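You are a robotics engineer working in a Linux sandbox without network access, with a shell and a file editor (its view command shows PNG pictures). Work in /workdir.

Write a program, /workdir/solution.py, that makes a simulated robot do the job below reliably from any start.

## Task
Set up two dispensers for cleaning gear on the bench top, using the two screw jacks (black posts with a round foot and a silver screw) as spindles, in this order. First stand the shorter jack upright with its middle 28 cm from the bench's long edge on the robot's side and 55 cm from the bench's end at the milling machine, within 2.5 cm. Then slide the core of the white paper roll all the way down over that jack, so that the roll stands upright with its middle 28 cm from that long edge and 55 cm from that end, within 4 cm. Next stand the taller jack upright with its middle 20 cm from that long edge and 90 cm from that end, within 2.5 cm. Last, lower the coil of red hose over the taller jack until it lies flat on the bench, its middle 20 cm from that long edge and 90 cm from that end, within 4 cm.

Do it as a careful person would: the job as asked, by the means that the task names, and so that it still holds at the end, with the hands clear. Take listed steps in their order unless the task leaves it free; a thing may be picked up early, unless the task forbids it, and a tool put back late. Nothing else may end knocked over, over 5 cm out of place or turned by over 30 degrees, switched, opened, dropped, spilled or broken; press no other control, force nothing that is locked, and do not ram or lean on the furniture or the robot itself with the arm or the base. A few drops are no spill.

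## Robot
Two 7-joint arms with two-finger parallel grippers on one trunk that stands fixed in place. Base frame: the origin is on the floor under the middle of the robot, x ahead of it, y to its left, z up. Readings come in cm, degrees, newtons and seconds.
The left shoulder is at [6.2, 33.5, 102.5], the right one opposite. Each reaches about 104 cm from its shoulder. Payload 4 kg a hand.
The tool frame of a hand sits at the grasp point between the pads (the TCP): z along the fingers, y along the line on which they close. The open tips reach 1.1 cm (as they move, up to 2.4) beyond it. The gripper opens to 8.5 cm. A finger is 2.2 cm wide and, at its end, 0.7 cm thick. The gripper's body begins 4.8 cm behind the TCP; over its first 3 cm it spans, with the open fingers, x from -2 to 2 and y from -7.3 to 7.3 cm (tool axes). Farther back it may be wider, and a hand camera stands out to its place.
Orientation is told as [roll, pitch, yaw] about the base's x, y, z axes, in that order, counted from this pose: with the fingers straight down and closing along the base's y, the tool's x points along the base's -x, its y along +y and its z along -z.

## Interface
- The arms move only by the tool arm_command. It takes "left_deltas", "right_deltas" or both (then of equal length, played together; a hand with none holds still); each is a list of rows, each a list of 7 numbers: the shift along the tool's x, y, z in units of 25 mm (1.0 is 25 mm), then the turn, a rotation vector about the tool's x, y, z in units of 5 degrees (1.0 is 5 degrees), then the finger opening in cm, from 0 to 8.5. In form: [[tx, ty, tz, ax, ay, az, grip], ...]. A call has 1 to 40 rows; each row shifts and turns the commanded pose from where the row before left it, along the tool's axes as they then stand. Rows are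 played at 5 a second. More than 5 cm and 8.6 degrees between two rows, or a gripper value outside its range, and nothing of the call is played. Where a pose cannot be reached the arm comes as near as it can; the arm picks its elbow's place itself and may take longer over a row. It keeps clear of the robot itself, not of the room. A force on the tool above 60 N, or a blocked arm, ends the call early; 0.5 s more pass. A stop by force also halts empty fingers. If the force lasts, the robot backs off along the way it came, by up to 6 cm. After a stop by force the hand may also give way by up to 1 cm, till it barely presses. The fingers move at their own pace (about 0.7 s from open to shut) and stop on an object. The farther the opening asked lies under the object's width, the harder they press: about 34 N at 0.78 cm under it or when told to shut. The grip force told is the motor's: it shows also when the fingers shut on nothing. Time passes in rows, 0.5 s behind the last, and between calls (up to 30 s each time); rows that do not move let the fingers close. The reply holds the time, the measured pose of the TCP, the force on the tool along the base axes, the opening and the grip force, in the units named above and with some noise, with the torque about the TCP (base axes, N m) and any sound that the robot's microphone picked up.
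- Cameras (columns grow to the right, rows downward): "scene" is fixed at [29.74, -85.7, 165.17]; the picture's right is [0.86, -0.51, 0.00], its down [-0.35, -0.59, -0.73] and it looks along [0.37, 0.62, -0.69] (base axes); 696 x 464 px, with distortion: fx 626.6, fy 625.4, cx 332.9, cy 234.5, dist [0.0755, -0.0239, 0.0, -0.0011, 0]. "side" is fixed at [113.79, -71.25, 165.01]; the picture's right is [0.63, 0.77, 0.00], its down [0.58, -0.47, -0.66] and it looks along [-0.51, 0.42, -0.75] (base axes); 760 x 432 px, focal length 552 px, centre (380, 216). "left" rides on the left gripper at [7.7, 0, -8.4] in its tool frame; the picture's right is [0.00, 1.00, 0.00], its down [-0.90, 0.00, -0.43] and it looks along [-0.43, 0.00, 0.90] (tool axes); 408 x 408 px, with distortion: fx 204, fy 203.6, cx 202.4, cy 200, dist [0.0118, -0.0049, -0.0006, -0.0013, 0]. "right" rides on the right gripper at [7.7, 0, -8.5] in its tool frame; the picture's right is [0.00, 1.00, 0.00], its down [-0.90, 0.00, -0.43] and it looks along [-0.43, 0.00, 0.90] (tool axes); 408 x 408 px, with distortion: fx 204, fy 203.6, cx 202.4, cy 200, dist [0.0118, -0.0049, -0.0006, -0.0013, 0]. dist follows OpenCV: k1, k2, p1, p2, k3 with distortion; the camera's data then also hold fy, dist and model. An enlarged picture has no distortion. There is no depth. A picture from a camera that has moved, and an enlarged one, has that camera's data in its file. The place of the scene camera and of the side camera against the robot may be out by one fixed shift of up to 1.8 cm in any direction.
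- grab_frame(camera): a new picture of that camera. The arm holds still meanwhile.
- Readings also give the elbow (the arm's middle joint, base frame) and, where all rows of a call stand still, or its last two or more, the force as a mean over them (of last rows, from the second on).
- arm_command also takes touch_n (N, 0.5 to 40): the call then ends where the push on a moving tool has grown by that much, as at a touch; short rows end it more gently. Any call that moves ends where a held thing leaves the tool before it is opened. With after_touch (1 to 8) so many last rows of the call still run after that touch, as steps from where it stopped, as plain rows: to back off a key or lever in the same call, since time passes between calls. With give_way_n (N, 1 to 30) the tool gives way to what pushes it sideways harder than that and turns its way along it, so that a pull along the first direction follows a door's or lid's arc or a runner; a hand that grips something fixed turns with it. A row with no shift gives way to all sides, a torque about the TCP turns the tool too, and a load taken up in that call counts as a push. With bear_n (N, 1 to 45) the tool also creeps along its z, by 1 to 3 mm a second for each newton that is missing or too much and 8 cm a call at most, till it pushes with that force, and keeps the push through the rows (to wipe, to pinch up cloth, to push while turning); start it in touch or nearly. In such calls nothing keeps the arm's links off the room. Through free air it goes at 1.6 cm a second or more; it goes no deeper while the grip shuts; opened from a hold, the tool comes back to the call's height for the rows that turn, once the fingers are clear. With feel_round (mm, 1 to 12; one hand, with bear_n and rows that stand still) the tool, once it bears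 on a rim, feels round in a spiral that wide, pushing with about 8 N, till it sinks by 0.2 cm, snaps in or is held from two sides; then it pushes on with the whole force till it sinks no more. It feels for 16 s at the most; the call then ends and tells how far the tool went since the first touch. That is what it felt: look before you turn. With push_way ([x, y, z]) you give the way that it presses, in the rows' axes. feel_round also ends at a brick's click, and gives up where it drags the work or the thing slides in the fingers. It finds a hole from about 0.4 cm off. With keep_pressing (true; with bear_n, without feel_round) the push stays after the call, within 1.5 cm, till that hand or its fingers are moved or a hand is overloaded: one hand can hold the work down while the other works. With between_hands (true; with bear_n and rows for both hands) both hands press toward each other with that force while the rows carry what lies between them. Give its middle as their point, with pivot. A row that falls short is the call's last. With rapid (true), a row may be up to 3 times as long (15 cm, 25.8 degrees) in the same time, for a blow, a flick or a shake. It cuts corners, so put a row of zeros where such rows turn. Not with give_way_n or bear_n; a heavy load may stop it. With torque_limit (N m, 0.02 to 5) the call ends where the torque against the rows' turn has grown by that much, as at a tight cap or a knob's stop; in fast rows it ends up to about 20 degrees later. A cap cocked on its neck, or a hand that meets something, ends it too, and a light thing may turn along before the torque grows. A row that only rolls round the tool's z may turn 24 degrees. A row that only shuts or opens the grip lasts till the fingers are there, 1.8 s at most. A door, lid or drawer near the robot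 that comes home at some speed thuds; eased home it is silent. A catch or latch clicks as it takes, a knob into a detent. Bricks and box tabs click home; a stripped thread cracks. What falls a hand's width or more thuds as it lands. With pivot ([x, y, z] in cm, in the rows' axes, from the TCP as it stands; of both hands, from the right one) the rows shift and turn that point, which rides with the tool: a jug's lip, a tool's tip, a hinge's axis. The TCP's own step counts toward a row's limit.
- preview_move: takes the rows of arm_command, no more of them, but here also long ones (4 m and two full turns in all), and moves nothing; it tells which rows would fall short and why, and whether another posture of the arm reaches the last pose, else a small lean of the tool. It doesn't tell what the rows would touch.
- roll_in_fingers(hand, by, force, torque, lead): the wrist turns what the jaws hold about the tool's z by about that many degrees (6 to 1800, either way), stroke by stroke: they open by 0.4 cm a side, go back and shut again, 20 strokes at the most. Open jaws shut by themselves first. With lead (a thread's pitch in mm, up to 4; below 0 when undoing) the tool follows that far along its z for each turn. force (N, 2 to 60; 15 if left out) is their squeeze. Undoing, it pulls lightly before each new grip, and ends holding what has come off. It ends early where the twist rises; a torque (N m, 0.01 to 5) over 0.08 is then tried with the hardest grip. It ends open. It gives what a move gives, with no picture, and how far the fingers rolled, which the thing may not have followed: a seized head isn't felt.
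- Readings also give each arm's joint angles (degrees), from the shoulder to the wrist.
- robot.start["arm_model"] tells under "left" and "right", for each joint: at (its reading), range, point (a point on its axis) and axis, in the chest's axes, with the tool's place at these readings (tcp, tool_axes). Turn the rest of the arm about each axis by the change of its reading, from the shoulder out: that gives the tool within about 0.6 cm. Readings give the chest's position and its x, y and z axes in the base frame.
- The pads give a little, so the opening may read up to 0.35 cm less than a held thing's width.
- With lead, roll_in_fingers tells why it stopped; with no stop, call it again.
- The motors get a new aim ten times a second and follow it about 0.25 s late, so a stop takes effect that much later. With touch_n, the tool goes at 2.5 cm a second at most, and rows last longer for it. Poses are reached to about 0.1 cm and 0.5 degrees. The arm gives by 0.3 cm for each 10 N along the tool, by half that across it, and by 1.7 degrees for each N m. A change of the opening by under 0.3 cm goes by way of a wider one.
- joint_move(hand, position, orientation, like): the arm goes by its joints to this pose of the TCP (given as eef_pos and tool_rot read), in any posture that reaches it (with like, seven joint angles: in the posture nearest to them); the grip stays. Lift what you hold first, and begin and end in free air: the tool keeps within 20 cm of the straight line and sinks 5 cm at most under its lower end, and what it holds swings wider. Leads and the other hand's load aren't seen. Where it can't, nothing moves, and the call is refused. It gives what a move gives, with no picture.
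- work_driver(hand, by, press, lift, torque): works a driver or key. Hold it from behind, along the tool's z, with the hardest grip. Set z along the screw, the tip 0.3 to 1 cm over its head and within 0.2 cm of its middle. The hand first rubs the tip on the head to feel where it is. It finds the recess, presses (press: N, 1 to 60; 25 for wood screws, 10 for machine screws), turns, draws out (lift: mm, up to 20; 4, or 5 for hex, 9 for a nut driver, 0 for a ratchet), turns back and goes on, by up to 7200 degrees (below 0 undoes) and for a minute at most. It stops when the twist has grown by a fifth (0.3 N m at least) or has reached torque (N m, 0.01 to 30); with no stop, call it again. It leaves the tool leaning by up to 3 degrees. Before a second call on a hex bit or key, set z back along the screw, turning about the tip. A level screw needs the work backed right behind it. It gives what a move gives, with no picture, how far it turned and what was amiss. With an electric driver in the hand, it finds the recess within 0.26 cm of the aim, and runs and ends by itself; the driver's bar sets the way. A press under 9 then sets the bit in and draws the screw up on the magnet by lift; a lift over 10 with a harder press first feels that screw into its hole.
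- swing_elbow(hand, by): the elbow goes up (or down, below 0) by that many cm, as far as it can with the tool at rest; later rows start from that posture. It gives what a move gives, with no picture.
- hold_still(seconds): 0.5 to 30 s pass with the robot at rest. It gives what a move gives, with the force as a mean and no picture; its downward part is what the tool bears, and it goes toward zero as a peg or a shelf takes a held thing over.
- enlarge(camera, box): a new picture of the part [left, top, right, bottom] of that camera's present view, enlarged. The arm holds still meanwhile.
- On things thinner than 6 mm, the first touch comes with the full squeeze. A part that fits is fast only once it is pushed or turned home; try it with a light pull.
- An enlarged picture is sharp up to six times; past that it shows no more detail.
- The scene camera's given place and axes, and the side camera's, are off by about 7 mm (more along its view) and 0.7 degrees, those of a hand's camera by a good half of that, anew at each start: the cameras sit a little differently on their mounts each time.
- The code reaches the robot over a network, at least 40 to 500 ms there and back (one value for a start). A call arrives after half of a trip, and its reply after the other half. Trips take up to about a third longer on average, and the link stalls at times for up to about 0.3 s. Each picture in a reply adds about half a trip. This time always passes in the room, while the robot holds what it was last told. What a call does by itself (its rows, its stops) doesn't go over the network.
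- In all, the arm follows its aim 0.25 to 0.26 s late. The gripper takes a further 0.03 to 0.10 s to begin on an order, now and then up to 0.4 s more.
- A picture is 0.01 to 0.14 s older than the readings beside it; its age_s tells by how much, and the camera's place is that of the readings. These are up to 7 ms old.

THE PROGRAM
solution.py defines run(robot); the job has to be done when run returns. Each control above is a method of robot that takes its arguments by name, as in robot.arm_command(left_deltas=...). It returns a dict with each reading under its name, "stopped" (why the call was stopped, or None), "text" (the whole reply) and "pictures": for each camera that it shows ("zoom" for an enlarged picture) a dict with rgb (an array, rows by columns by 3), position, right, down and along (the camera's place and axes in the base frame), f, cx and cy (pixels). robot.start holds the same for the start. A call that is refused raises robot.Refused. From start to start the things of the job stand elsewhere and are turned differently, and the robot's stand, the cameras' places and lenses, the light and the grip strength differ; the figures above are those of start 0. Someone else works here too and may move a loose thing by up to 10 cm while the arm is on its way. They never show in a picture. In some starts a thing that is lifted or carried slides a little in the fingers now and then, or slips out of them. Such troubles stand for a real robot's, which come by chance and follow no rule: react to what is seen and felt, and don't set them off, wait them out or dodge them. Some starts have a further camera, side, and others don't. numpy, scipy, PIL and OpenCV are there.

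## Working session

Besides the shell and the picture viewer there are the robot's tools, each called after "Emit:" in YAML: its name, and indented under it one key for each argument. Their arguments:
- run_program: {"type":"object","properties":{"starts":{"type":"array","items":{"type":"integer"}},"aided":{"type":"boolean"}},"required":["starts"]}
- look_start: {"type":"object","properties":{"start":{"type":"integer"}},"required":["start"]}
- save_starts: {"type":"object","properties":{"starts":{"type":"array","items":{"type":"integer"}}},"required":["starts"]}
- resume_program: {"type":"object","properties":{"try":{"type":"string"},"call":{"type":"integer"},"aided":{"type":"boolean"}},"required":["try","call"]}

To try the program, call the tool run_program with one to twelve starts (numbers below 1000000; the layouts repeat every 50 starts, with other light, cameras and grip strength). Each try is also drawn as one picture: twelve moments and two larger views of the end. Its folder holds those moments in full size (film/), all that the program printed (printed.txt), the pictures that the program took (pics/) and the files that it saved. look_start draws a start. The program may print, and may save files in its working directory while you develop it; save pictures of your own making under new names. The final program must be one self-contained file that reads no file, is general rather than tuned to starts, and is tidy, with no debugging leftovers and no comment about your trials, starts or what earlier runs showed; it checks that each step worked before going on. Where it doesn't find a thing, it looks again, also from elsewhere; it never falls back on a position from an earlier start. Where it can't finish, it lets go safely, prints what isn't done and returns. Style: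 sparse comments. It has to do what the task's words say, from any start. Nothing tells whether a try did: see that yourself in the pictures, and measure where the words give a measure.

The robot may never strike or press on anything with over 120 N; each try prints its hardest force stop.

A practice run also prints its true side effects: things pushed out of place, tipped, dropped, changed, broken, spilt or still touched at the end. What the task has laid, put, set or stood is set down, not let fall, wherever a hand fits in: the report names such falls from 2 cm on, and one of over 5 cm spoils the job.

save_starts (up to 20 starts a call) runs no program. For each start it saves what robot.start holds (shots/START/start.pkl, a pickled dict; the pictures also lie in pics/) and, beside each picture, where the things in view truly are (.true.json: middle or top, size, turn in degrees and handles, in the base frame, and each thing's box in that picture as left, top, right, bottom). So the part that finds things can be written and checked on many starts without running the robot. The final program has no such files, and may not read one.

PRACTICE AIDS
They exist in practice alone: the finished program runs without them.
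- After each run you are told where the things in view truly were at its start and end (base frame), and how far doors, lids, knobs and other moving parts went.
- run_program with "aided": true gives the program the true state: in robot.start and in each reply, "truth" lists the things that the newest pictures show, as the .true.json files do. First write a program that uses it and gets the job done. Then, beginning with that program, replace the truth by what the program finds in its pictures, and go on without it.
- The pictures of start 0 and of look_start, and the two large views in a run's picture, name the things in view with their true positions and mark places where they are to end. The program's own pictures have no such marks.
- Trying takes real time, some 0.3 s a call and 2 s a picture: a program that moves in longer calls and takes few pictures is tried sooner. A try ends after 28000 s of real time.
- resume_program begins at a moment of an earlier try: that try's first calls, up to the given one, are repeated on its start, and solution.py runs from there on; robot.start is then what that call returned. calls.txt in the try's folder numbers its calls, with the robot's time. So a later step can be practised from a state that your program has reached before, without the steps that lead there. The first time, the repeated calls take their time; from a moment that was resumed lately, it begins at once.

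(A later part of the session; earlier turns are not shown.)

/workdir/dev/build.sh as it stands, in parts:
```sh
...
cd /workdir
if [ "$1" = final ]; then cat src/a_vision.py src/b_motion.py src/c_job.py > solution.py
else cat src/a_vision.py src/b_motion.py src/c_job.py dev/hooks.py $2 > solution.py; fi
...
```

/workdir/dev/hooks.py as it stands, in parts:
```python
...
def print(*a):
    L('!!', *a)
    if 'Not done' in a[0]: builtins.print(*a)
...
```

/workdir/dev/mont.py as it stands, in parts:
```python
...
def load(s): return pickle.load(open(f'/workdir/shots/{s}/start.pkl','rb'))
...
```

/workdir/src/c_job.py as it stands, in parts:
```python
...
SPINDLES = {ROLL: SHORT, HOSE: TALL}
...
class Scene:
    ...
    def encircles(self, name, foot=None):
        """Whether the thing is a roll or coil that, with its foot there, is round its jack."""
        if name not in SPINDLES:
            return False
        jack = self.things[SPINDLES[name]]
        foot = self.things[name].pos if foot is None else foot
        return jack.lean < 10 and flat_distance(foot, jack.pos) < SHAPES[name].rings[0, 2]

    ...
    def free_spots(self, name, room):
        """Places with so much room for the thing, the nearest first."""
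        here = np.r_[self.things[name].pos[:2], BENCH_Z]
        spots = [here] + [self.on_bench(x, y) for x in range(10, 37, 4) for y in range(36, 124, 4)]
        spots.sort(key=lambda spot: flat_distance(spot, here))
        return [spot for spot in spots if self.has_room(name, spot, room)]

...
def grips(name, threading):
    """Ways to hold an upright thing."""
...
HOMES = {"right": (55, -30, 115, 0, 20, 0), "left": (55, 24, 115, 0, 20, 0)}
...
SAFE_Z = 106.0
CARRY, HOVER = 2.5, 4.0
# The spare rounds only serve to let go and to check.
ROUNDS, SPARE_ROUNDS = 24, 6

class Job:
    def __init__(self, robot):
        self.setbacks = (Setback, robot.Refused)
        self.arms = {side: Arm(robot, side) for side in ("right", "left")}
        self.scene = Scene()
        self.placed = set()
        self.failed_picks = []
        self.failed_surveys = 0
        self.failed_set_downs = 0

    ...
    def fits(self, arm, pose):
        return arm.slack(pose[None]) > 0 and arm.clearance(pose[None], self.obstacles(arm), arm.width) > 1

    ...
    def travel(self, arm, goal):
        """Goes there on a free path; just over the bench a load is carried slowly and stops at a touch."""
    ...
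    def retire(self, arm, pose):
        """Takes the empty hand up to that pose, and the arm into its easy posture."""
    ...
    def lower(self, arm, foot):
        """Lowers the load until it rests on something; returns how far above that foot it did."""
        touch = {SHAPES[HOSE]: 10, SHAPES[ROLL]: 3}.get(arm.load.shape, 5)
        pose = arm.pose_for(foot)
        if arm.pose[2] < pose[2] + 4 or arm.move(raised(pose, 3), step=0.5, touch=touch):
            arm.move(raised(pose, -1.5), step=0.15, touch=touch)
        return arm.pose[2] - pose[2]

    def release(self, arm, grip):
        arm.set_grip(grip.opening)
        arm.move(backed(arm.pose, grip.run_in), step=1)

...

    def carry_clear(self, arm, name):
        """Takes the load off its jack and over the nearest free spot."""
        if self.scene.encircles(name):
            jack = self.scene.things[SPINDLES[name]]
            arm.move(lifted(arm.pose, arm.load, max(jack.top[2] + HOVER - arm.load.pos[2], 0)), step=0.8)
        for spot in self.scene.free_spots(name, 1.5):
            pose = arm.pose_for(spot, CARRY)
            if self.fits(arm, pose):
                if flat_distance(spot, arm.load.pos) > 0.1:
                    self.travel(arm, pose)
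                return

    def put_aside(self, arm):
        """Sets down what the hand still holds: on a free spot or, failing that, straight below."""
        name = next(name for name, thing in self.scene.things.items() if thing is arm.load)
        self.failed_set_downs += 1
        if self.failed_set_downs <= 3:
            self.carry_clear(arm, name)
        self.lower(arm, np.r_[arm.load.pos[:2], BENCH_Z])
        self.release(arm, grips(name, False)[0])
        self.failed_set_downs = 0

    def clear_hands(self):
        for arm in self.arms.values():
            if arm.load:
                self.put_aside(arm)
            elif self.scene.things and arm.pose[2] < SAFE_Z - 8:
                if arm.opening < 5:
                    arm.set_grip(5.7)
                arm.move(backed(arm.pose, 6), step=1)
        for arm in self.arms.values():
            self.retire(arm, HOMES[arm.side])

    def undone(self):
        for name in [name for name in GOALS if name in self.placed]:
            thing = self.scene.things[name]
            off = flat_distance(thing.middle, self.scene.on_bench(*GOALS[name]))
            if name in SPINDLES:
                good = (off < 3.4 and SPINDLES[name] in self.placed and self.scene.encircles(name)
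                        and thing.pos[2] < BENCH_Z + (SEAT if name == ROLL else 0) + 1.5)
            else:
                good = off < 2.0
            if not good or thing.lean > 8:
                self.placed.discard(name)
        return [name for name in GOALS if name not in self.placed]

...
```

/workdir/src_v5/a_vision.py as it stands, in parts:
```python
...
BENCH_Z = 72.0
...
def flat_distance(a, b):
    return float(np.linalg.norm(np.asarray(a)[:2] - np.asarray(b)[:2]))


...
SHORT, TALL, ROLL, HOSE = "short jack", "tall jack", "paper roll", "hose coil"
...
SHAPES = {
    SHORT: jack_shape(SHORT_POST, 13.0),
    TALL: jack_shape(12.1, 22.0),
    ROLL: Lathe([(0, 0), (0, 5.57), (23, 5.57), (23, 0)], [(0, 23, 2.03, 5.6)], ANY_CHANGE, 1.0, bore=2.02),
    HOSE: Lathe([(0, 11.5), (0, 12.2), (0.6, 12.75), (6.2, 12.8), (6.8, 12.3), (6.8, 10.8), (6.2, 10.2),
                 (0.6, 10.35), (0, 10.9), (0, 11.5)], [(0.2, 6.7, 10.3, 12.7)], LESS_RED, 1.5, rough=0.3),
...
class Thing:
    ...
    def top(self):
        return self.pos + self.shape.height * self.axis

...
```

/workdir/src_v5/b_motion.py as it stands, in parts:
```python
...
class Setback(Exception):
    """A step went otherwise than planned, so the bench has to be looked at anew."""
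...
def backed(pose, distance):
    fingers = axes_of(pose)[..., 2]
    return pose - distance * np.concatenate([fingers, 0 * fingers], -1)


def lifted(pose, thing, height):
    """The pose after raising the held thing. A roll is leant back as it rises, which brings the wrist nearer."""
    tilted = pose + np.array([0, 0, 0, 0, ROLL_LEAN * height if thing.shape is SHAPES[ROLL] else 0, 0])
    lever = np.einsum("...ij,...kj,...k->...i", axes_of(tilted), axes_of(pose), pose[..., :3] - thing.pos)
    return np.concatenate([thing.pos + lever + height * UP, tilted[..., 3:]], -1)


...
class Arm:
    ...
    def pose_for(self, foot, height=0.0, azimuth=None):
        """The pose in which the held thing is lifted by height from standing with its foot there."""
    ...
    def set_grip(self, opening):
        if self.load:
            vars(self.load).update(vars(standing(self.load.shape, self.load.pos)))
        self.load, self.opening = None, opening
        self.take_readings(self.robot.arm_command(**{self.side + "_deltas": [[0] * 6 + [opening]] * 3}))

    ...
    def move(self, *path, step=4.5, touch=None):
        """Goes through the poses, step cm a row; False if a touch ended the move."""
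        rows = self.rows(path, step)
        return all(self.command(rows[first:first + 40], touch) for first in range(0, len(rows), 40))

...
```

```bash
cd /workdir && awk '/do_step hose/{f=1} f' runs/029_start6/log.txt | grep -v "sup \| pic " | cut -c1-250 | head -100
```

```text
> do_step hose coil
< plan 0.3s hose coil [70.28 12.07 72.  ] left tilt 0 pick [ 53.07  27.81  75.7  -59.93  -0.     0.  ] end -58
> take hose coil
  #200 t393 arm r6 [ 44.  -40.  114.7  -0.   15.1  -0.4] w5.69 F[-0.5 -0.3 -0.1] q[ 4 -2 16 91 -3 75 13] d[-0.31  0.64  0.19 -0.31  0.15 -0.54]   
  #202 t396 arm l11 [ 55.1  46.  106.1 -59.7  33.7  -0. ] w8.51 F[-0.   0.6 -0.4] q[-59  33 -43  78 -12  72  85] d[-0.15  0.13 -0.28 -0.17  0.29 -0.12]   
  #204 t399 arm l3 [ 55.1  46.  106.1 -59.7  33.7  -0. ] w7.04 F[-0.  -0.1 -0.1] q[-59  33 -43  78 -12  72  85] d[-0.15  0.11 -0.26 -0.17  0.29 -0.12]   
  #206 t401 arm l8 [ 53.3  28.   87.6 -60.   -0.    0. ] w7.04 F[ 0.2  0.2 -0.6] q[ -9  35 -24  94  17  54  40] d[ 0.07  0.24 -0.27 -0.24  0.29 -0.12]   
  #209 t403 arm l3 [ 53.4  27.5  87.7 -60.   -0.    0. ] w7.04 F[ 0.2 -0.  -0.1] q[ -9  35 -24  94  17  54  39] d[ 0.14  0.2  -0.29 -0.32  0.29 -0.12]   
  #210 t409 arm l26 [ 53.3  27.4  75.6 -60.   -0.    0. ] w7.04 F[ 0.1 -0.   0.2] q[ -5  47 -18 100  22  37  34] d[ 0.17 -0.01 -0.42 -0.39  0.29 -0.12] touch2.5  
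  #212 t412 arm l3 [ 53.3  27.4  75.6 -59.9  -0.   -0.1] w2.4 F[-1.5 -0.9  1. ] q[ -5  47 -18 100  22  37  34] d[ 0.14 -0.04 -0.39 -0.29  0.29 -0.22]   
  #213 t414 arm l6 [ 53.4  27.4  78.5 -59.9   0.1   0.2] w2.4 F[0.9 0.7 2.2] q[ -6  44 -19  99  21  40  35] d[ 0.24 -0.07 -0.   -0.29  0.39  0.08]   
< path [ 56  20 102 -57   0] [ 61   6 102 -58   0] [ 61   6 102 -58   0]
  #215 t418 arm l27 [ 53.3  27.2  78.5 -60.   -0.    0.2] w2.4 F[-0.2  0.4 -1.8] q[ -6  44 -19  99  21  40  35] d[ 0.  0.  0.  0.  0. -0.] touch4 stopped in row 2 (left hand): the force on the tool changed  
!! Trying again: the load touched something
> put_aside
> lower
  #216 t419 arm l32 [ 53.3  27.2  78.5 -60.   -0.    0. ] w2.4 F[0.1 0.  1.4] q[ -6  44 -20  99  21  41  35] d[0. 0. 0. 0. 0. 0.] touch10 stopped in row 5 (left hand): the force on the tool changed  
  #217 t421 arm l3 [ 53.4  27.3  78.5 -59.6   0.1   0.1] w7.05 F[-0.1 -0.   0.1] q[ -6  44 -19  99  21  41  35] d[0.09 0.08 0.03 0.4  0.1  0.1 ]   
  #218 t425 arm l15 [ 53.2  27.3  90.6 -59.7   0.1   0.1] w7.05 F[-0.2  0.3  0.3] q[ -9  33 -24  92  15  58  40] d[-0.12  0.11  0.13  0.3   0.1   0.1 ]   
  #220 t427 arm r6 [ 55.2 -30.2 115.6  -0.1  19.9  -0.2] w5.69 F[0.6 0.5 0.1] q[12 10 10 79 -1 72 -2] d[-0.08  0.42  0.72 -0.37  0.05 -0.73]   
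  #222 t430 arm l11 [ 55.   24.  115.   -0.1  19.9  -0.3] w7.05 F[-0.1  0.2  0.5] q[  1  12 -15  78   8  71 -17] d[-0.18  0.12  0.09  0.2   0.04 -0.32]   
> survey
> do_step hose coil
< plan 0.3s hose coil [70.28 12.07 72.  ] left tilt 0 pick [ 53.43  27.55  75.7  -60.25  -0.     0.  ] end -58
> take hose coil
  #226 t434 arm r6 [ 43.7 -40.2 114.7   0.1  15.3   0.2] w5.69 F[-0.6 -0.2  0. ] q[ 2 -2 16 92 -3 75 14] d[-0.41  0.28  0.5  -0.32  0.34 -0.54]   
  #228 t437 arm l11 [ 56.3  45.8 105.9 -59.9  33.8   0.1] w7.05 F[-0.3  0.2  0.3] q[-63  38 -56  76  -2  72  77] d[-0.19  0.06 -0.11  0.5   0.09 -0.04]   
  #231 t441 arm l8 [ 53.4  27.6  88.  -60.6  -0.    0.2] w7.05 F[-0.2 -0.4 -0.6] q[-14  37 -33  94  23  56  34] d[-0.06  0.09  0.27  0.15  0.09  0.16]   
  #234 t443 arm l3 [ 53.7  27.4  87.6 -60.    0.2  -0.3] w7.05 F[0.4 0.  0. ] q[-14  38 -33  93  23  56  34] d[ 0.03  0.15  0.2   0.4   0.3  -0.14]   
  #235 t449 arm l26 [ 53.6  27.3  75.5 -60.1  -0.    0.1] w7.05 F[ 0.2  0.  -0.1] q[-10  49 -26  99  31  40  27] d[ 0.04  0.09  0.01  0.55  0.3  -0.04] touch2.5  
  #237 t451 arm l3 [ 53.7  27.3  75.6 -60.3  -0.3  -0.2] w2.38 F[-1.6 -0.2  1. ] q[-10  49 -26  98  31  40  27] d[ 0.08  0.11  0.08  0.35 -0.   -0.34]   
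  #238 t454 arm l6 [ 53.6  27.1  78.  -60.4  -0.1  -0.1] w2.38 F[ 0.   0.  -7.4] q[-10  46 -28  98  30  43  28] d[ 0.08 -0.12 -0.02  0.25  0.2  -0.24]   
< path [ 56  20 102 -57   0] [ 61   6 102 -58   0] [ 61   6 102 -58   0]
  #240 t467 arm l27 [ 56.1  20.2 101.4 -56.8  -0.3  -0.3] w2.38 F[-0.   0.2 -7.6] q[ -6  35 -37  71  20  81  28] d[ 0.19  0.13 -0.21  0.42  0.03 -0.43] touch4  
  #241 t470 arm l9 [ 60.6   6.  101.4 -58.6  -0.5   0.1] w2.38 F[ 0.5 -0.3 -7.7] q[ 15  48 -35  44  26  93  20] d[ 0.09  0.18 -0.3   0.31 -0.15 -0.13]   
  #242 t471 arm l3 [ 60.9   6.  101.6 -58.6  -0.2  -0.4] w2.38 F[ 0.3 -0.  -7.6] q[ 15  49 -34  43  25  94  21] d[ 0.17  0.2  -0.31  0.2  -0.05 -0.33]   
  #243 t473 arm l3 [ 61.    6.1 101.7 -58.2  -0.3  -0.1] w2.38 F[ 0.3 -0.  -7.8] q[ 15  49 -34  43  25  94  21] d[ 0.27  0.27 -0.21  0.49 -0.05 -0.23]   
!! Trying again: test setback
> put_aside
  #244 t474 arm l1 [ 61.    6.1 101.7 -58.2  -0.3  -0.1] w2.38 F[ 0.  -0.1 -7.7] q[ 15  49 -34  43  25  94  21] d[ 0.27  0.27 -0.21  0.49 -0.05 -0.23]   
< path [ 58  11 102 -59   0] [ 58  11 102 -59   0] [ 53  17 102 -44   0]
  #246 t478 arm l5 [ 57.9  10.6 101.6 -59.   -0.3   0. ] w2.38 F[-0.3  0.5 -7.4] q[  7  42 -36  58  23  87  21] d[ 0.23  0.12 -0.32  0.54 -0.05 -0.06]   
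  #247 t480 arm l3 [ 58.   10.7 101.7 -59.   -0.2   0. ] w2.38 F[ 0.2  0.  -7.6] q[  7  42 -36  58  23  87  22] d[ 0.27  0.04 -0.29  0.59  0.05  0.1 ]   
  #248 t482 arm l6 [ 52.6  17.2 101.6 -44.6  -0.1  -0.5] w2.38 F[-0.5  0.8 -7.5] q[ -2  31 -35  76  17  78  12] d[ 0.12  0.2  -0.34  0.41  0.27 -0.23]   
  #249 t493 arm l26 [ 50.9  19.9  78.2 -58.2  -0.5  -0.1] w2.38 F[-0.  -0.1 -7.5] q[ -3  46 -30 100  32  43  14] d[ 0.14  0.   -0.27  0.41  0.12 -0.06] touch4  
> lower
  #250 t497 arm l30 [ 51.   19.8  76.1 -58.1  -0.6   0.6] w2.38 F[ 0.2  1.  -3.9] q[ -1  48 -28 101  34  40  12] d[ 0.  0.  0.  0.  0. -0.] touch10 stopped in row 19 (left hand): the force on the tool changed 
  #251 t500 arm l3 [ 50.9  19.8  76.  -58.2  -0.   -0.2] w7.02 F[-0.1  0.  -0.5] q[ -2  48 -29 101  34  40  13] d[-0.05  0.02 -0.11 -0.09  0.6  -0.8 ]   
  #252 t503 arm l14 [ 50.9  19.8  87.9 -58.2  -0.   -0.2] w7.02 F[-0.1 -0.1  0.3] q[ -7  37 -36  95  25  56  20] d[ 0.01  0.21 -0.22 -0.09  0.6  -0.8 ]   
  #254 t505 arm r6 [ 54.9 -29.8 114.7  -0.   20.   -0.1] w5.69 F[ 0.5  0.4 -0. ] q[12  9  8 81  0 70 -3] d[-0.5   0.39  0.21 -0.36  0.35 -0.63]   
  #256 t508 arm l11 [ 54.9  24.2 115.3  -0.3  20.1   0.4] w7.02 F[-0.1  0.   0.7] q[ -8  13 -27  78  13  72 -19] d[ 0.09  0.84  0.   -0.36 -0.26 -0.56]   
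> survey
> do_step hose coil
< plan 0.2s hose coil [70.28 12.07 72.  ] left tilt 0 pick [ 51.12  20.03  75.7  -57.62  -0.     0.  ] end -58
> take hose coil
  #260 t512 arm r6 [ 44.1 -39.8 115.6   0.2  15.2  -0.1] w5.69 F[-0.6 -0.3 -0.1] q[ 2 -1 14 90 -3 77 13] d[-0.44  0.68  0.84 -0.18  0.55 -0.73]   
  #262 t515 arm l10 [ 53.1  38.2 105.8 -57.3  34.3  -0.2] w7.02 F[-0.  -0.   0.1] q[-69  32 -66  91  -3  61  69] d[ 0.19  0.54 -0.35 -0.04  0.63 -0.69]   
  #265 t518 arm l8 [ 51.2  20.1  87.7 -57.7  -0.2  -0.1] w7.02 F[ 0.3 -0.2 -0.5] q[ -6  37 -35  95  25  56  20] d[ 0.18  0.36 -0.05 -0.12  0.43 -0.78]   
  #268 t520 arm l3 [ 51.4  19.8  87.7 -57.7  -0.2  -0.2] w7.02 F[ 0.2  0.  -0.4] q[ -6  38 -35  94  25  56  20] d[ 0.19  0.26 -0.06 -0.19  0.23 -0.98]   
  #269 t526 arm l26 [ 51.2  19.8  75.6 -57.7   0.1   0.4] w7.02 F[ 0.3 -0.4 -0.4] q[ -2  48 -28 101  34  39  12] d[-0.12  0.1  -0.13 -0.27  0.33 -0.58] touch2.5  
  #271 t529 arm l3 [ 51.2  19.8  75.7 -57.7   0.2   0.3] w2.41 F[-1.3 -0.8  0.9] q[ -2  48 -28 101  34  39  12] d[-0.14  0.05 -0.08 -0.27  0.43 -0.68]   
  #272 t531 arm l6 [ 51.3  19.8  78.2 -57.6   0.3  -0.1] w2.41 F[ 0.1  0.5 -7.8] q[ -3  46 -30 100  32  43  14] d[-0.08  0.05 -0.02 -0.17  0.53 -1.08]   
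< path [ 54  18 102 -46   0] [ 54  18 102 -46   0] [ 61   6 102 -58   0]
  #274 t536 arm l26 [ 51.6  19.3  81.4 -56.1   0.3   0.3] w3.77 F[ 0.  -0.4  1.1] q[ -3  43 -31  98  29  47  15] d[ 0.  0.  0.  0. -0.  0.] touch4 stopped in row 5 (left hand): the force on the tool changed  
!! Trying again: the load touched something
> put_aside
  #276 t537 arm l6 [ 51.5  19.5  81.2 -56.    0.2   0.2] w0.0 F[-0.7 -0.5  1.3] q[ -3  43 -31  98  29  46  15] d[0. 0. 0. 0. 0. 0.] touch4 stopped in row 2 (left hand): the force on the tool changed  
  #277 t539 arm l3 [ 51.6  19.5  81.2 -56.1   0.2   0.2] w8.48 F[-0.  -0.1  0.1] q[ -3  43 -31  98  29  46  15] d[ 0.1   0.01  0.01 -0.1   0.    0.  ]   
!! Trying again: the held thing slipped out
  #278 t542 arm l8 [ 51.4  19.6  87.2 -56.1   0.2   0.2] w8.48 F[ 0.1 -0.3  0.1] q[ -5  38 -34  95  25  54  18] d[-0.08  0.08  0.02 -0.1   0.    0.  ]   
  #280 t544 arm r6 [ 55.  -30.1 114.9  -0.2  19.7   0.4] w5.71 F[0.6 0.4 0.2] q[10 10  8 80 -1 71 -3] d[-0.43  0.51  0.76 -0.35  0.25 -0.35]   
  #282 t547 arm l11 [ 55.2  24.  115.    0.2  20.1  -0.2] w8.48 F[-0.3  0.1  0.4] q[ -7  13 -26  78  12  72 -20] d[ 0.13  0.1   0.07  0.13  0.1  -0.19]   
> survey
> do_step hose coil
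< plan 0.3s hose coil [70.28 12.07 72.  ] left tilt 0 pick [ 50.73  19.63  75.7  -58.18  -0.     0.  ] end -58
> take hose coil
  #286 t551 arm r6 [ 44.  -39.8 114.9   0.   15.1  -0.2] w5.71 F[-0.9 -0.2 -0.3] q[ 1 -1 13 91 -3 76 13] d[-0.49  0.75  0.69 -0.3   0.35 -0.54]   
  #288 t554 arm l11 [ 52.8  38.  106.1 -58.   33.9   0.1] w8.48 F[-0.2  0.4 -0.2] q[-67  29 -61  91  -7  62  73] d[0.05 0.04 0.1  0.27 0.11 0.07]   
  #290 t556 arm l3 [ 52.8  38.  106.1 -58.   33.9   0.1] w7.01 F[ 0.1 -0.1  0.2] q[-67  29 -61  91  -7  62  73] d[0.04 0.04 0.1  0.27 0.11 0.07]   
  #292 t559 arm l8 [ 50.7  19.7  87.7 -58.2  -0.    0. ] w7.01 F[ 0.5 -0.2 -0.5] q[ -4  36 -32  96  23  54  22] d[0.12 0.11 0.07 0.25 0.11 0.07]   
  #295 t561 arm l3 [ 51.   19.3  87.8 -58.2   0.1   0. ] w7.01 F[ 0.2 -0.1  0. ] q[ -4  36 -32  95  23  55  22] d[0.07 0.05 0.18 0.23 0.21 0.07]   
  #296 t567 arm l27 [ 50.9  19.3  75.6 -58.2   0.1   0. ] w7.01 F[ 0.1  0.1 -0.1] q[  0  48 -26 101  31  38  15] d[-0.05 -0.07  0.12  0.22  0.31  0.07] touch2.5  
  #298 t569 arm l3 [ 50.9  19.3  75.7 -57.9  -0.   -0.1] w2.42 F[-1.1 -0.3  0.5] q[  0  48 -26 101  31  39  14] d[-0.06 -0.04  0.16  0.52  0.21 -0.03]   
  #299 t571 arm l6 [ 50.9  19.2  78.1 -58.2  -0.4  -0.2] w2.42 F[ 0.1 -0.  -7.4] q[  0  45 -27 100  29  42  16] d[-0.05 -0.12  0.06  0.22 -0.19 -0.13]   
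< path [ 51  19  78 -58   0] [ 54  20 102 -47   0] [ 54  20 102 -47   0]
  #301 t576 arm l1 [ 51.   19.2  78.1 -58.3  -0.1  -0.2] w2.42 F[ 0.   0.1 -7.6] q[ -1  45 -28 100  29  42  16] d[ 0.04 -0.16  0.12  0.12  0.11 -0.13] touch4  
  #302 t587 arm l26 [ 53.8  19.6 101.5 -46.5  -0.4   0. ] w2.42 F[ 0.3  0.1 -7.4] q[ -5  32 -35  75  18  79  16] d[-0.09 -0.12 -0.03  0.2  -0.14 -0.01] touch4  
  #303 t588 arm l3 [ 54.1  19.6 101.7 -46.5  -0.   -0.1] w2.42 F[ 0.1  0.2 -7.4] q[ -5  32 -36  75  18  79  17] d[-0.01 -0.09  0.    0.28  0.04  0.04]   
  #304 t591 arm l9 [ 60.4   5.9 101.8 -58.7  -0.1  -0.3] w2.42 F[ 0.3 -0.3 -7.5] q[ 15  48 -35  44  25  93  20] d[-0.13 -0.07  0.11  0.07 -0.07 -0.15]   
  #305 t592 arm l3 [ 60.6   6.  101.7 -58.7  -0.1   0. ] w2.42 F[ 0.  -0.3 -7.9] q[ 14  48 -35  44  26  93  20] d[-0.08 -0.    0.16  0.07 -0.17 -0.05] touch4  
> lower
  #306 t601 arm l40 [ 60.9   6.   82.2 -58.7  -0.    0.1] w2.42 F[-0.8  0.2 -7.7] q[ 12  57 -32  65  30  66  15] d[ 0.13  0.08  0.22  0.07 -0.16  0.13] touch10  
  #307 t604 arm l9 [ 60.8   6.1  78.8 -58.7  -0.    0.1] w2.42 F[ 0.1 -0.4 -7.5] q[ 12  59 -32  66  31  62  14] d[ 0.08  0.16  0.25  0.07 -0.17  0.15] touch10  
  #308 t610 arm l33 [ 60.7   6.   75.7 -58.4  -0.    0.6] w2.42 F[-0.1  0.3 -4.3] q[ 13  61 -30  68  32  58  12] d[0. 0. 0. 0. 0. 0.] touch10 stopped in row 25 (left hand): the force on the tool changed 
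  #309 t612 arm l3 [ 60.8   6.   75.7 -58.7   0.1  -0.2] w7.0 F[-0.3 -0.  -0.2] q[ 12  62 -30  67  31  59  14] d[ 0.06  0.05 -0.01 -0.3   0.1  -0.8 ]   
  #310 t616 arm l14 [ 60.7   6.   87.6 -58.7   0.2  -0.2] w7.0 F[ 0.3 -0.1  0.2] q[ 12  53 -33  62  27  72  17] d[ 0.13  0.1  -0.11 -0.3   0.2  -0.8 ]   
  #311 t618 arm l8 [ 60.6   5.9  93.6 -58.7   0.1  -0.2] w7.0 F[0.1 0.  0.6] q[ 13  50 -33  56  25  80  18] d[ 0.07  0.03 -0.12 -0.3   0.1  -0.8 ]   
  #313 t620 arm r6 [ 55.  -29.8 114.8  -0.3  19.9   0.1] w5.71 F[0.3 0.6 0.4] q[10 10  6 80  0 70 -4] d[-0.47  0.86  0.51 -0.57  0.25 -0.45]   
  #315 t624 arm l11 [ 55.   24.1 115.    0.2  20.2  -0.1] w7.0 F[0.2 0.2 0.5] q[ -8  13 -27  78  12  72 -20] d[ 0.4   0.31 -0.24 -0.14 -0.43 -0.59]   
> survey
```

```bash
cd /workdir && cp solution.py dev/last_aside.py && cat > solution.py <<'E'
def run(robot):
    robot.grab_frame(camera="scene")
    r = robot.grab_frame(camera="right")
    for t in r["truth"] if not isinstance(r["truth"], dict) else r["truth"].get("things"):
        if "roll" in t["name"] or t["name"] == "screw jack": print(t)
E
for r in 022 025 026 027; do python dev/ev.py $r | awk 'NF>2' | cut -c1-260; done
```

```text
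102 393 snag(#107r40 z107 row37)
103 581 [short #35r13 z91: the short jack isn't where it was] LEFT [paper #117r3 z101: the held thing slipped out] [tall #208l28 z96 row10: the load touched something]
110 428 [ #24r7 z101: the hose coil wasn't found] [short #58r13 z93: the short jack isn't where it was]
117 423 [short #35r13 z93: the short jack isn't where it was]
121 357 [short #38r12 z86 row8: the load touched something] [hose #157l14 z88: the hose coil isn't where it was]
124 453 snag(#82r27 z102 row3) [tall #121r36 z95 row25: the load touched something] [hose #173l1 z78 row1: the load touched something] [hose #198l28 z83 row6: the load touched something]
104 370 [tall #109l13 z93 row2: the load touched something] [tall #134l13 z93 row3: the load touched something]
109 349 [short #35r13 z93: the short jack isn't where it was]
112 356 [short #35r12 z93: the short jack isn't where it was]
115 329 snag(#83r27 z102 row4)
116 396 [ #23r7 z101: the short jack wasn't found] [short #57r13 z93: the short jack isn't where it was]
118 310 [paper #90l15 z115: it found no way there; nothing moved]
123 377 [hose #137l28 z79 row2: the load touched something] [hose #163l28 z80 row3: the load touched something]
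125 390 [ #23r7 z101: the short jack wasn't found]
127 372 snag(#83r26 z102 row6)
129 387 [short #35r12 z93: the short jack isn't where it was]
131 396 [tall #110r21 z95 row10: the load touched something] [tall #135r12 z96 row1: the load touched something]
133 467 [paper #114l15 z115: it found no way there; nothing moved] [tall #135l17 z95 row10: the load touched something] [hose #183l9 z87: the hand met something on its way to the hose ] [hose #207l27 z82 row6: the load touched something]
134 331 snag(#79r40 z107 row31)
135 307 [paper #88l15 z115: it found no way there; nothing moved]
137 481 [short #35r13 z93: the short jack isn't where it was] [short #58r24 z86 row13: the load touched something] snag(#150r40 z107 row38) [hose #215l30 z82 row6: the load touched something]
140 401 [tall #111r22 z95 row5: the load touched something]
141 464 [short #35r12 z94: the short jack isn't where it was] snag(#127r29 z102 row4) [tall #162r30 z96 row3: the load touched something]
142 463 [short #38r17 z86 row3: the load touched something] [paper #88r10 z100: the paper roll isn't where it was] [tall #152l16 z95 row13: the load touched something]
143 332 [short #35r13 z93: the short jack isn't where it was]
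144 392 [short #36r12 z93: the short jack isn't where it was]
145 446 [short #35r13 z93: the short jack isn't where it was] [short #58r25 z86 row7: the load touched something]
147 352 [short #35r12 z93: the short jack isn't where it was]
149 357 [short #38r28 z86 row7: the load touched something]
```

Emit:
resume_program:
  try: "runs/029_start13"
  call: 115
  aided: true

```text
start 13: the program ran to its end; ended at 215 s after 2 calls; force stops 0; side effects: paper roll is still touched; picture: runs/030_start13/film.png
truly, at the start (base frame, cm): screw jack middle [62.7, -30.8, 75.6], turned 115.0 degrees; steel bench top top [76.5, 5.0, 72.0], turned -180.0 degrees; paper towel roll middle [68.7, -0.1, 83.5], turned -116.0 degrees; screw jack middle [53.5, -4.0, 78.0], turned -174.0 degrees; coiled hose middle [65.1, 29.7, 75.4], turned 91.0 degrees; jack five head middle [53.5, -4.0, 93.0], turned to -0.0 degrees (shut 0.0, open 3600.0); jack five thread middle [53.5, -4.0, 86.3], slid to -0.0 (shut 0.0, open 2.0); jack three head middle [62.7, -30.8, 84.0], turned to -0.0 degrees (shut 0.0, open 3600.0); jack three thread middle [62.7, -30.8, 79.3], slid to -0.0 (shut 0.0, open 2.0); degreaser bottle trigger middle [53.1, 59.0, 90.0], turned to -0.0 degrees (shut 0.0, open 20.0)
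truly, at the end (base frame, cm): screw jack middle [78.1, -22.9, 75.6], turned 120.0 degrees; steel bench top top [76.5, 5.0, 72.0], turned -180.0 degrees; paper towel roll middle [69.0, -22.3, 83.9], turned -135.0 degrees; screw jack middle [53.5, -4.0, 78.0], turned -174.0 degrees; coiled hose middle [65.1, 29.7, 75.4], turned 91.0 degrees; jack three head middle [78.1, -22.9, 84.0], turned to 0.0 degrees (shut 0.0, open 3600.0); jack three thread middle [78.1, -22.9, 79.3], slid to -0.0 (shut 0.0, open 2.0); jack five head middle [53.5, -4.0, 93.0], turned to -0.0 degrees (shut 0.0, open 3600.0); jack five thread middle [53.5, -4.0, 86.3], slid to -0.0 (shut 0.0, open 2.0); degreaser bottle trigger middle [53.1, 59.0, 90.0], turned to -0.0 degrees (shut 0.0, open 20.0); program nine key middle [78.2, -62.7, 102.2], slid to -0.0 (shut 0.0, open 0.2); program eight key middle [80.2, -62.7, 102.2], slid to -0.0 (shut 0.0, open 0.2); program seven key middle [82.3, -62.7, 102.2], slid to -0.0 (shut 0.0, open 0.2); degreaser bottle middle [56.0, 60.0, 83.2], turned 20.0 degrees
truly, parts that move: jack five head turns from 0 (shut) to 3600 (open) degrees: -0 at the start, -0 to -0 on the way, -0 at the end; jack five thread slides from 0 (shut) to 20 (open) mm: -0 at the start, -0 to -0 on the way, -0 at the end; jack three head turns from 0 (shut) to 3600 (open) degrees: -0 at the start, -0 to 0.1 on the way, 0 at the end; jack three thread slides from 0 (shut) to 20 (open) mm: -0 at the start, -0 to -0 on the way, -0 at the end; degreaser bottle trigger turns from 0 (shut) to 20 (open) degrees: -0 at the start, -0 to -0 on the way, -0 at the end; program nine key slides from 0 (shut) to 2 (open) mm: -0 at the start, -0 to -0 on the way, -0 at the end; program eight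 key slides from 0 (shut) to 2 (open) mm: -0 at the start, -0 to -0 on the way, -0 at the end; program seven key slides from 0 (shut) to 2 (open) mm: -0 at the start, -0 to -0 on the way, -0 at the end
{'name': 'screw jack', 'centre': [78.1, -22.9, 75.6], 'size': [5.6, 5.6, 7.2], 'yaw': 120.0, 'tilt': 0, 'foot_top_z': [72.0, 79.1]}
{'name': 'paper towel roll', 'centre': [69.0, -22.3, 83.9], 'size': [11.2, 11.2, 23.0], 'yaw': -135.0, 'tilt': 5, 'foot_top_z': [71.9, 95.9]}
{'name': 'screw jack', 'centre': [53.5, -4.0, 78.0], 'size': [5.6, 5.6, 12.1], 'yaw': -174.0, 'tilt': 0, 'foot_top_z': [72.0, 84.1]}
```

View /workdir/runs/030_start13/film.png

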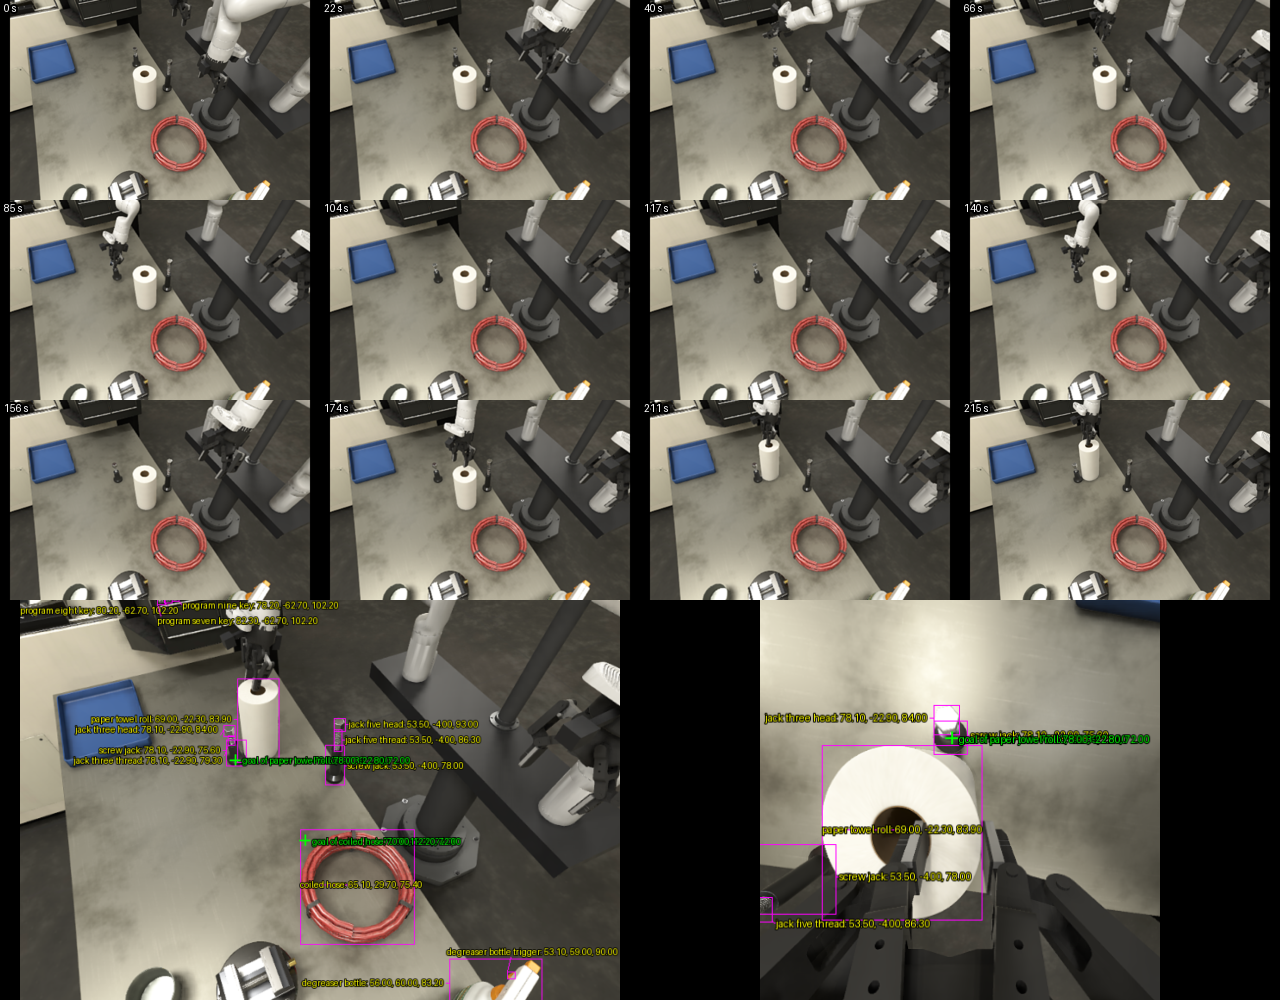

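```bash
cd /workdir && sed -n 100,122p runs/029_start13/calls.txt | cut -c1-200; ls runs/030_start13 runs/030_start13/pics; cat runs/030_start13/calls.txt | tail -5 | cut -c1-200
```

```text
100 184.2 s arm_command
101 186.1 s arm_command
102 186.9 s preview_move
103 197.3 s arm_command
104 198.8 s arm_command
105 200.1 s arm_command
106 201.6 s arm_command
107 202.5 s arm_command
108 203.9 s preview_move
109 205.6 s arm_command
110 206.9 s arm_command
111 208.7 s arm_command
112 209.0 s preview_move
113 210.1 s arm_command
114 210.4 s preview_move
115 211.6 s arm_command
116 212.7 s arm_command
117 214.4 s arm_command
118 216.9 s arm_command
119 217.1 s preview_move
120 218.8 s arm_command
121 219.0 s preview_move
122 221.0 s arm_command
runs/030_start13:
calls.txt
film
film.png
pics
printed.txt
solution.py

runs/030_start13/pics:
141_scene.json
141_scene.png
142_right.json
142_right.png
113 212.7 s arm_command
114 213.0 s preview_move
115 214.2 s arm_command
116 214.4 s grab_frame
117 214.7 s grab_frame
```

```bash
cd /workdir && python - <<'E'
p='src/c_job.py'
s=open(p).read()
old=s[s.index('    def carry_clear(self, arm, name):'):s.index('    def undone(self):')]
new='''    def carry_clear(self, arm, name):
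        """Takes the load off what it touches and over the nearest free spot, a roomy one if it hangs high."""
        scene = self.scene
        rise = CARRY if self.set_down_tries > 1 else 0
        if scene.encircles(name):
            rise = max(scene.things[SPINDLES[name]].top[2] + HOVER - arm.load.pos[2], rise)
        if rise:
            arm.move(lifted(arm.pose, arm.load, rise), step=0.8)
        roomy = scene.free_spots(name, 3 + 3 * self.set_down_tries) if arm.load.pos[2] > BENCH_Z + 4 * CARRY else []
        for spot in roomy + scene.free_spots(name, 1.5):
            pose = arm.pose_for(spot, CARRY)
            if self.fits(arm, pose):
                if flat_distance(spot, arm.load.pos) > 0.1:
                    self.travel(arm, pose)
                return

    def put_aside(self, arm):
        """Sets down what the hand still holds: on a free spot or, failing that, straight below."""
        name = next(name for name, thing in self.scene.things.items() if thing is arm.load)
        self.set_down_tries += 1
        if self.set_down_tries <= 4:
            self.carry_clear(arm, name)
        self.lower(arm, np.r_[arm.load.pos[:2], BENCH_Z])
        self.release(arm, grips(name, False)[0])

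    def clear_hands(self):
        for arm in self.arms.values():
            if arm.load:
                self.put_aside(arm)
            elif self.scene.things and arm.pose[2] < SAFE_Z - 8:
                if arm.opening < 5:
                    arm.set_grip(5.7)
                arm.move(backed(arm.pose, 6), step=1)
        self.set_down_tries = 0
        for arm in self.arms.values():
            self.retire(arm, HOMES[arm.side])

'''
s=s.replace(old,new).replace('self.failed_set_downs = 0','self.set_down_tries = 0').replace('SPARE_ROUNDS = 24, 6','SPARE_ROUNDS = 24, 8')
open(p,'w').write(s)
E
grep -n "set_down" src/c_job.py; cat > dev/x_aside.py <<'E'

# experiment: one setback while the roll / the coil hovers; on odd layouts also a failed first set-down
_travel = Job.travel; _seen = {}
def _tr(self, arm, goal):
    _travel(self, arm, goal)
    if arm.load and arm.load.shape in (SHAPES[ROLL], SHAPES[HOSE]) and arm.load.pos[2] > 82:
        k = id(arm.load.shape); _seen[k] = _seen.get(k, 0) + 1
        if _seen[k] == 1: raise Setback("test setback")
Job.travel = _tr
_cc = Job.carry_clear; _n = []
def _c(self, arm, name):
    if name == ROLL and self.set_down_tries == 1 and int(self.arms['left'].shoulder[0] * 1000 + self.scene.bench.pos[0] * 1000) % 2: raise Setback("test no path")
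    _cc(self, arm, name)
Job.carry_clear = _c
E
dev/build.sh dev dev/x_aside.py; awk 'length>120' src/*.py
```

```text
257:        self.set_down_tries = 0
541:        rise = CARRY if self.set_down_tries > 1 else 0
546:        roomy = scene.free_spots(name, 3 + 3 * self.set_down_tries) if arm.load.pos[2] > BENCH_Z + 4 * CARRY else []
557:        self.set_down_tries += 1
558:        if self.set_down_tries <= 4:
571:        self.set_down_tries = 0
1392 solution.py
```

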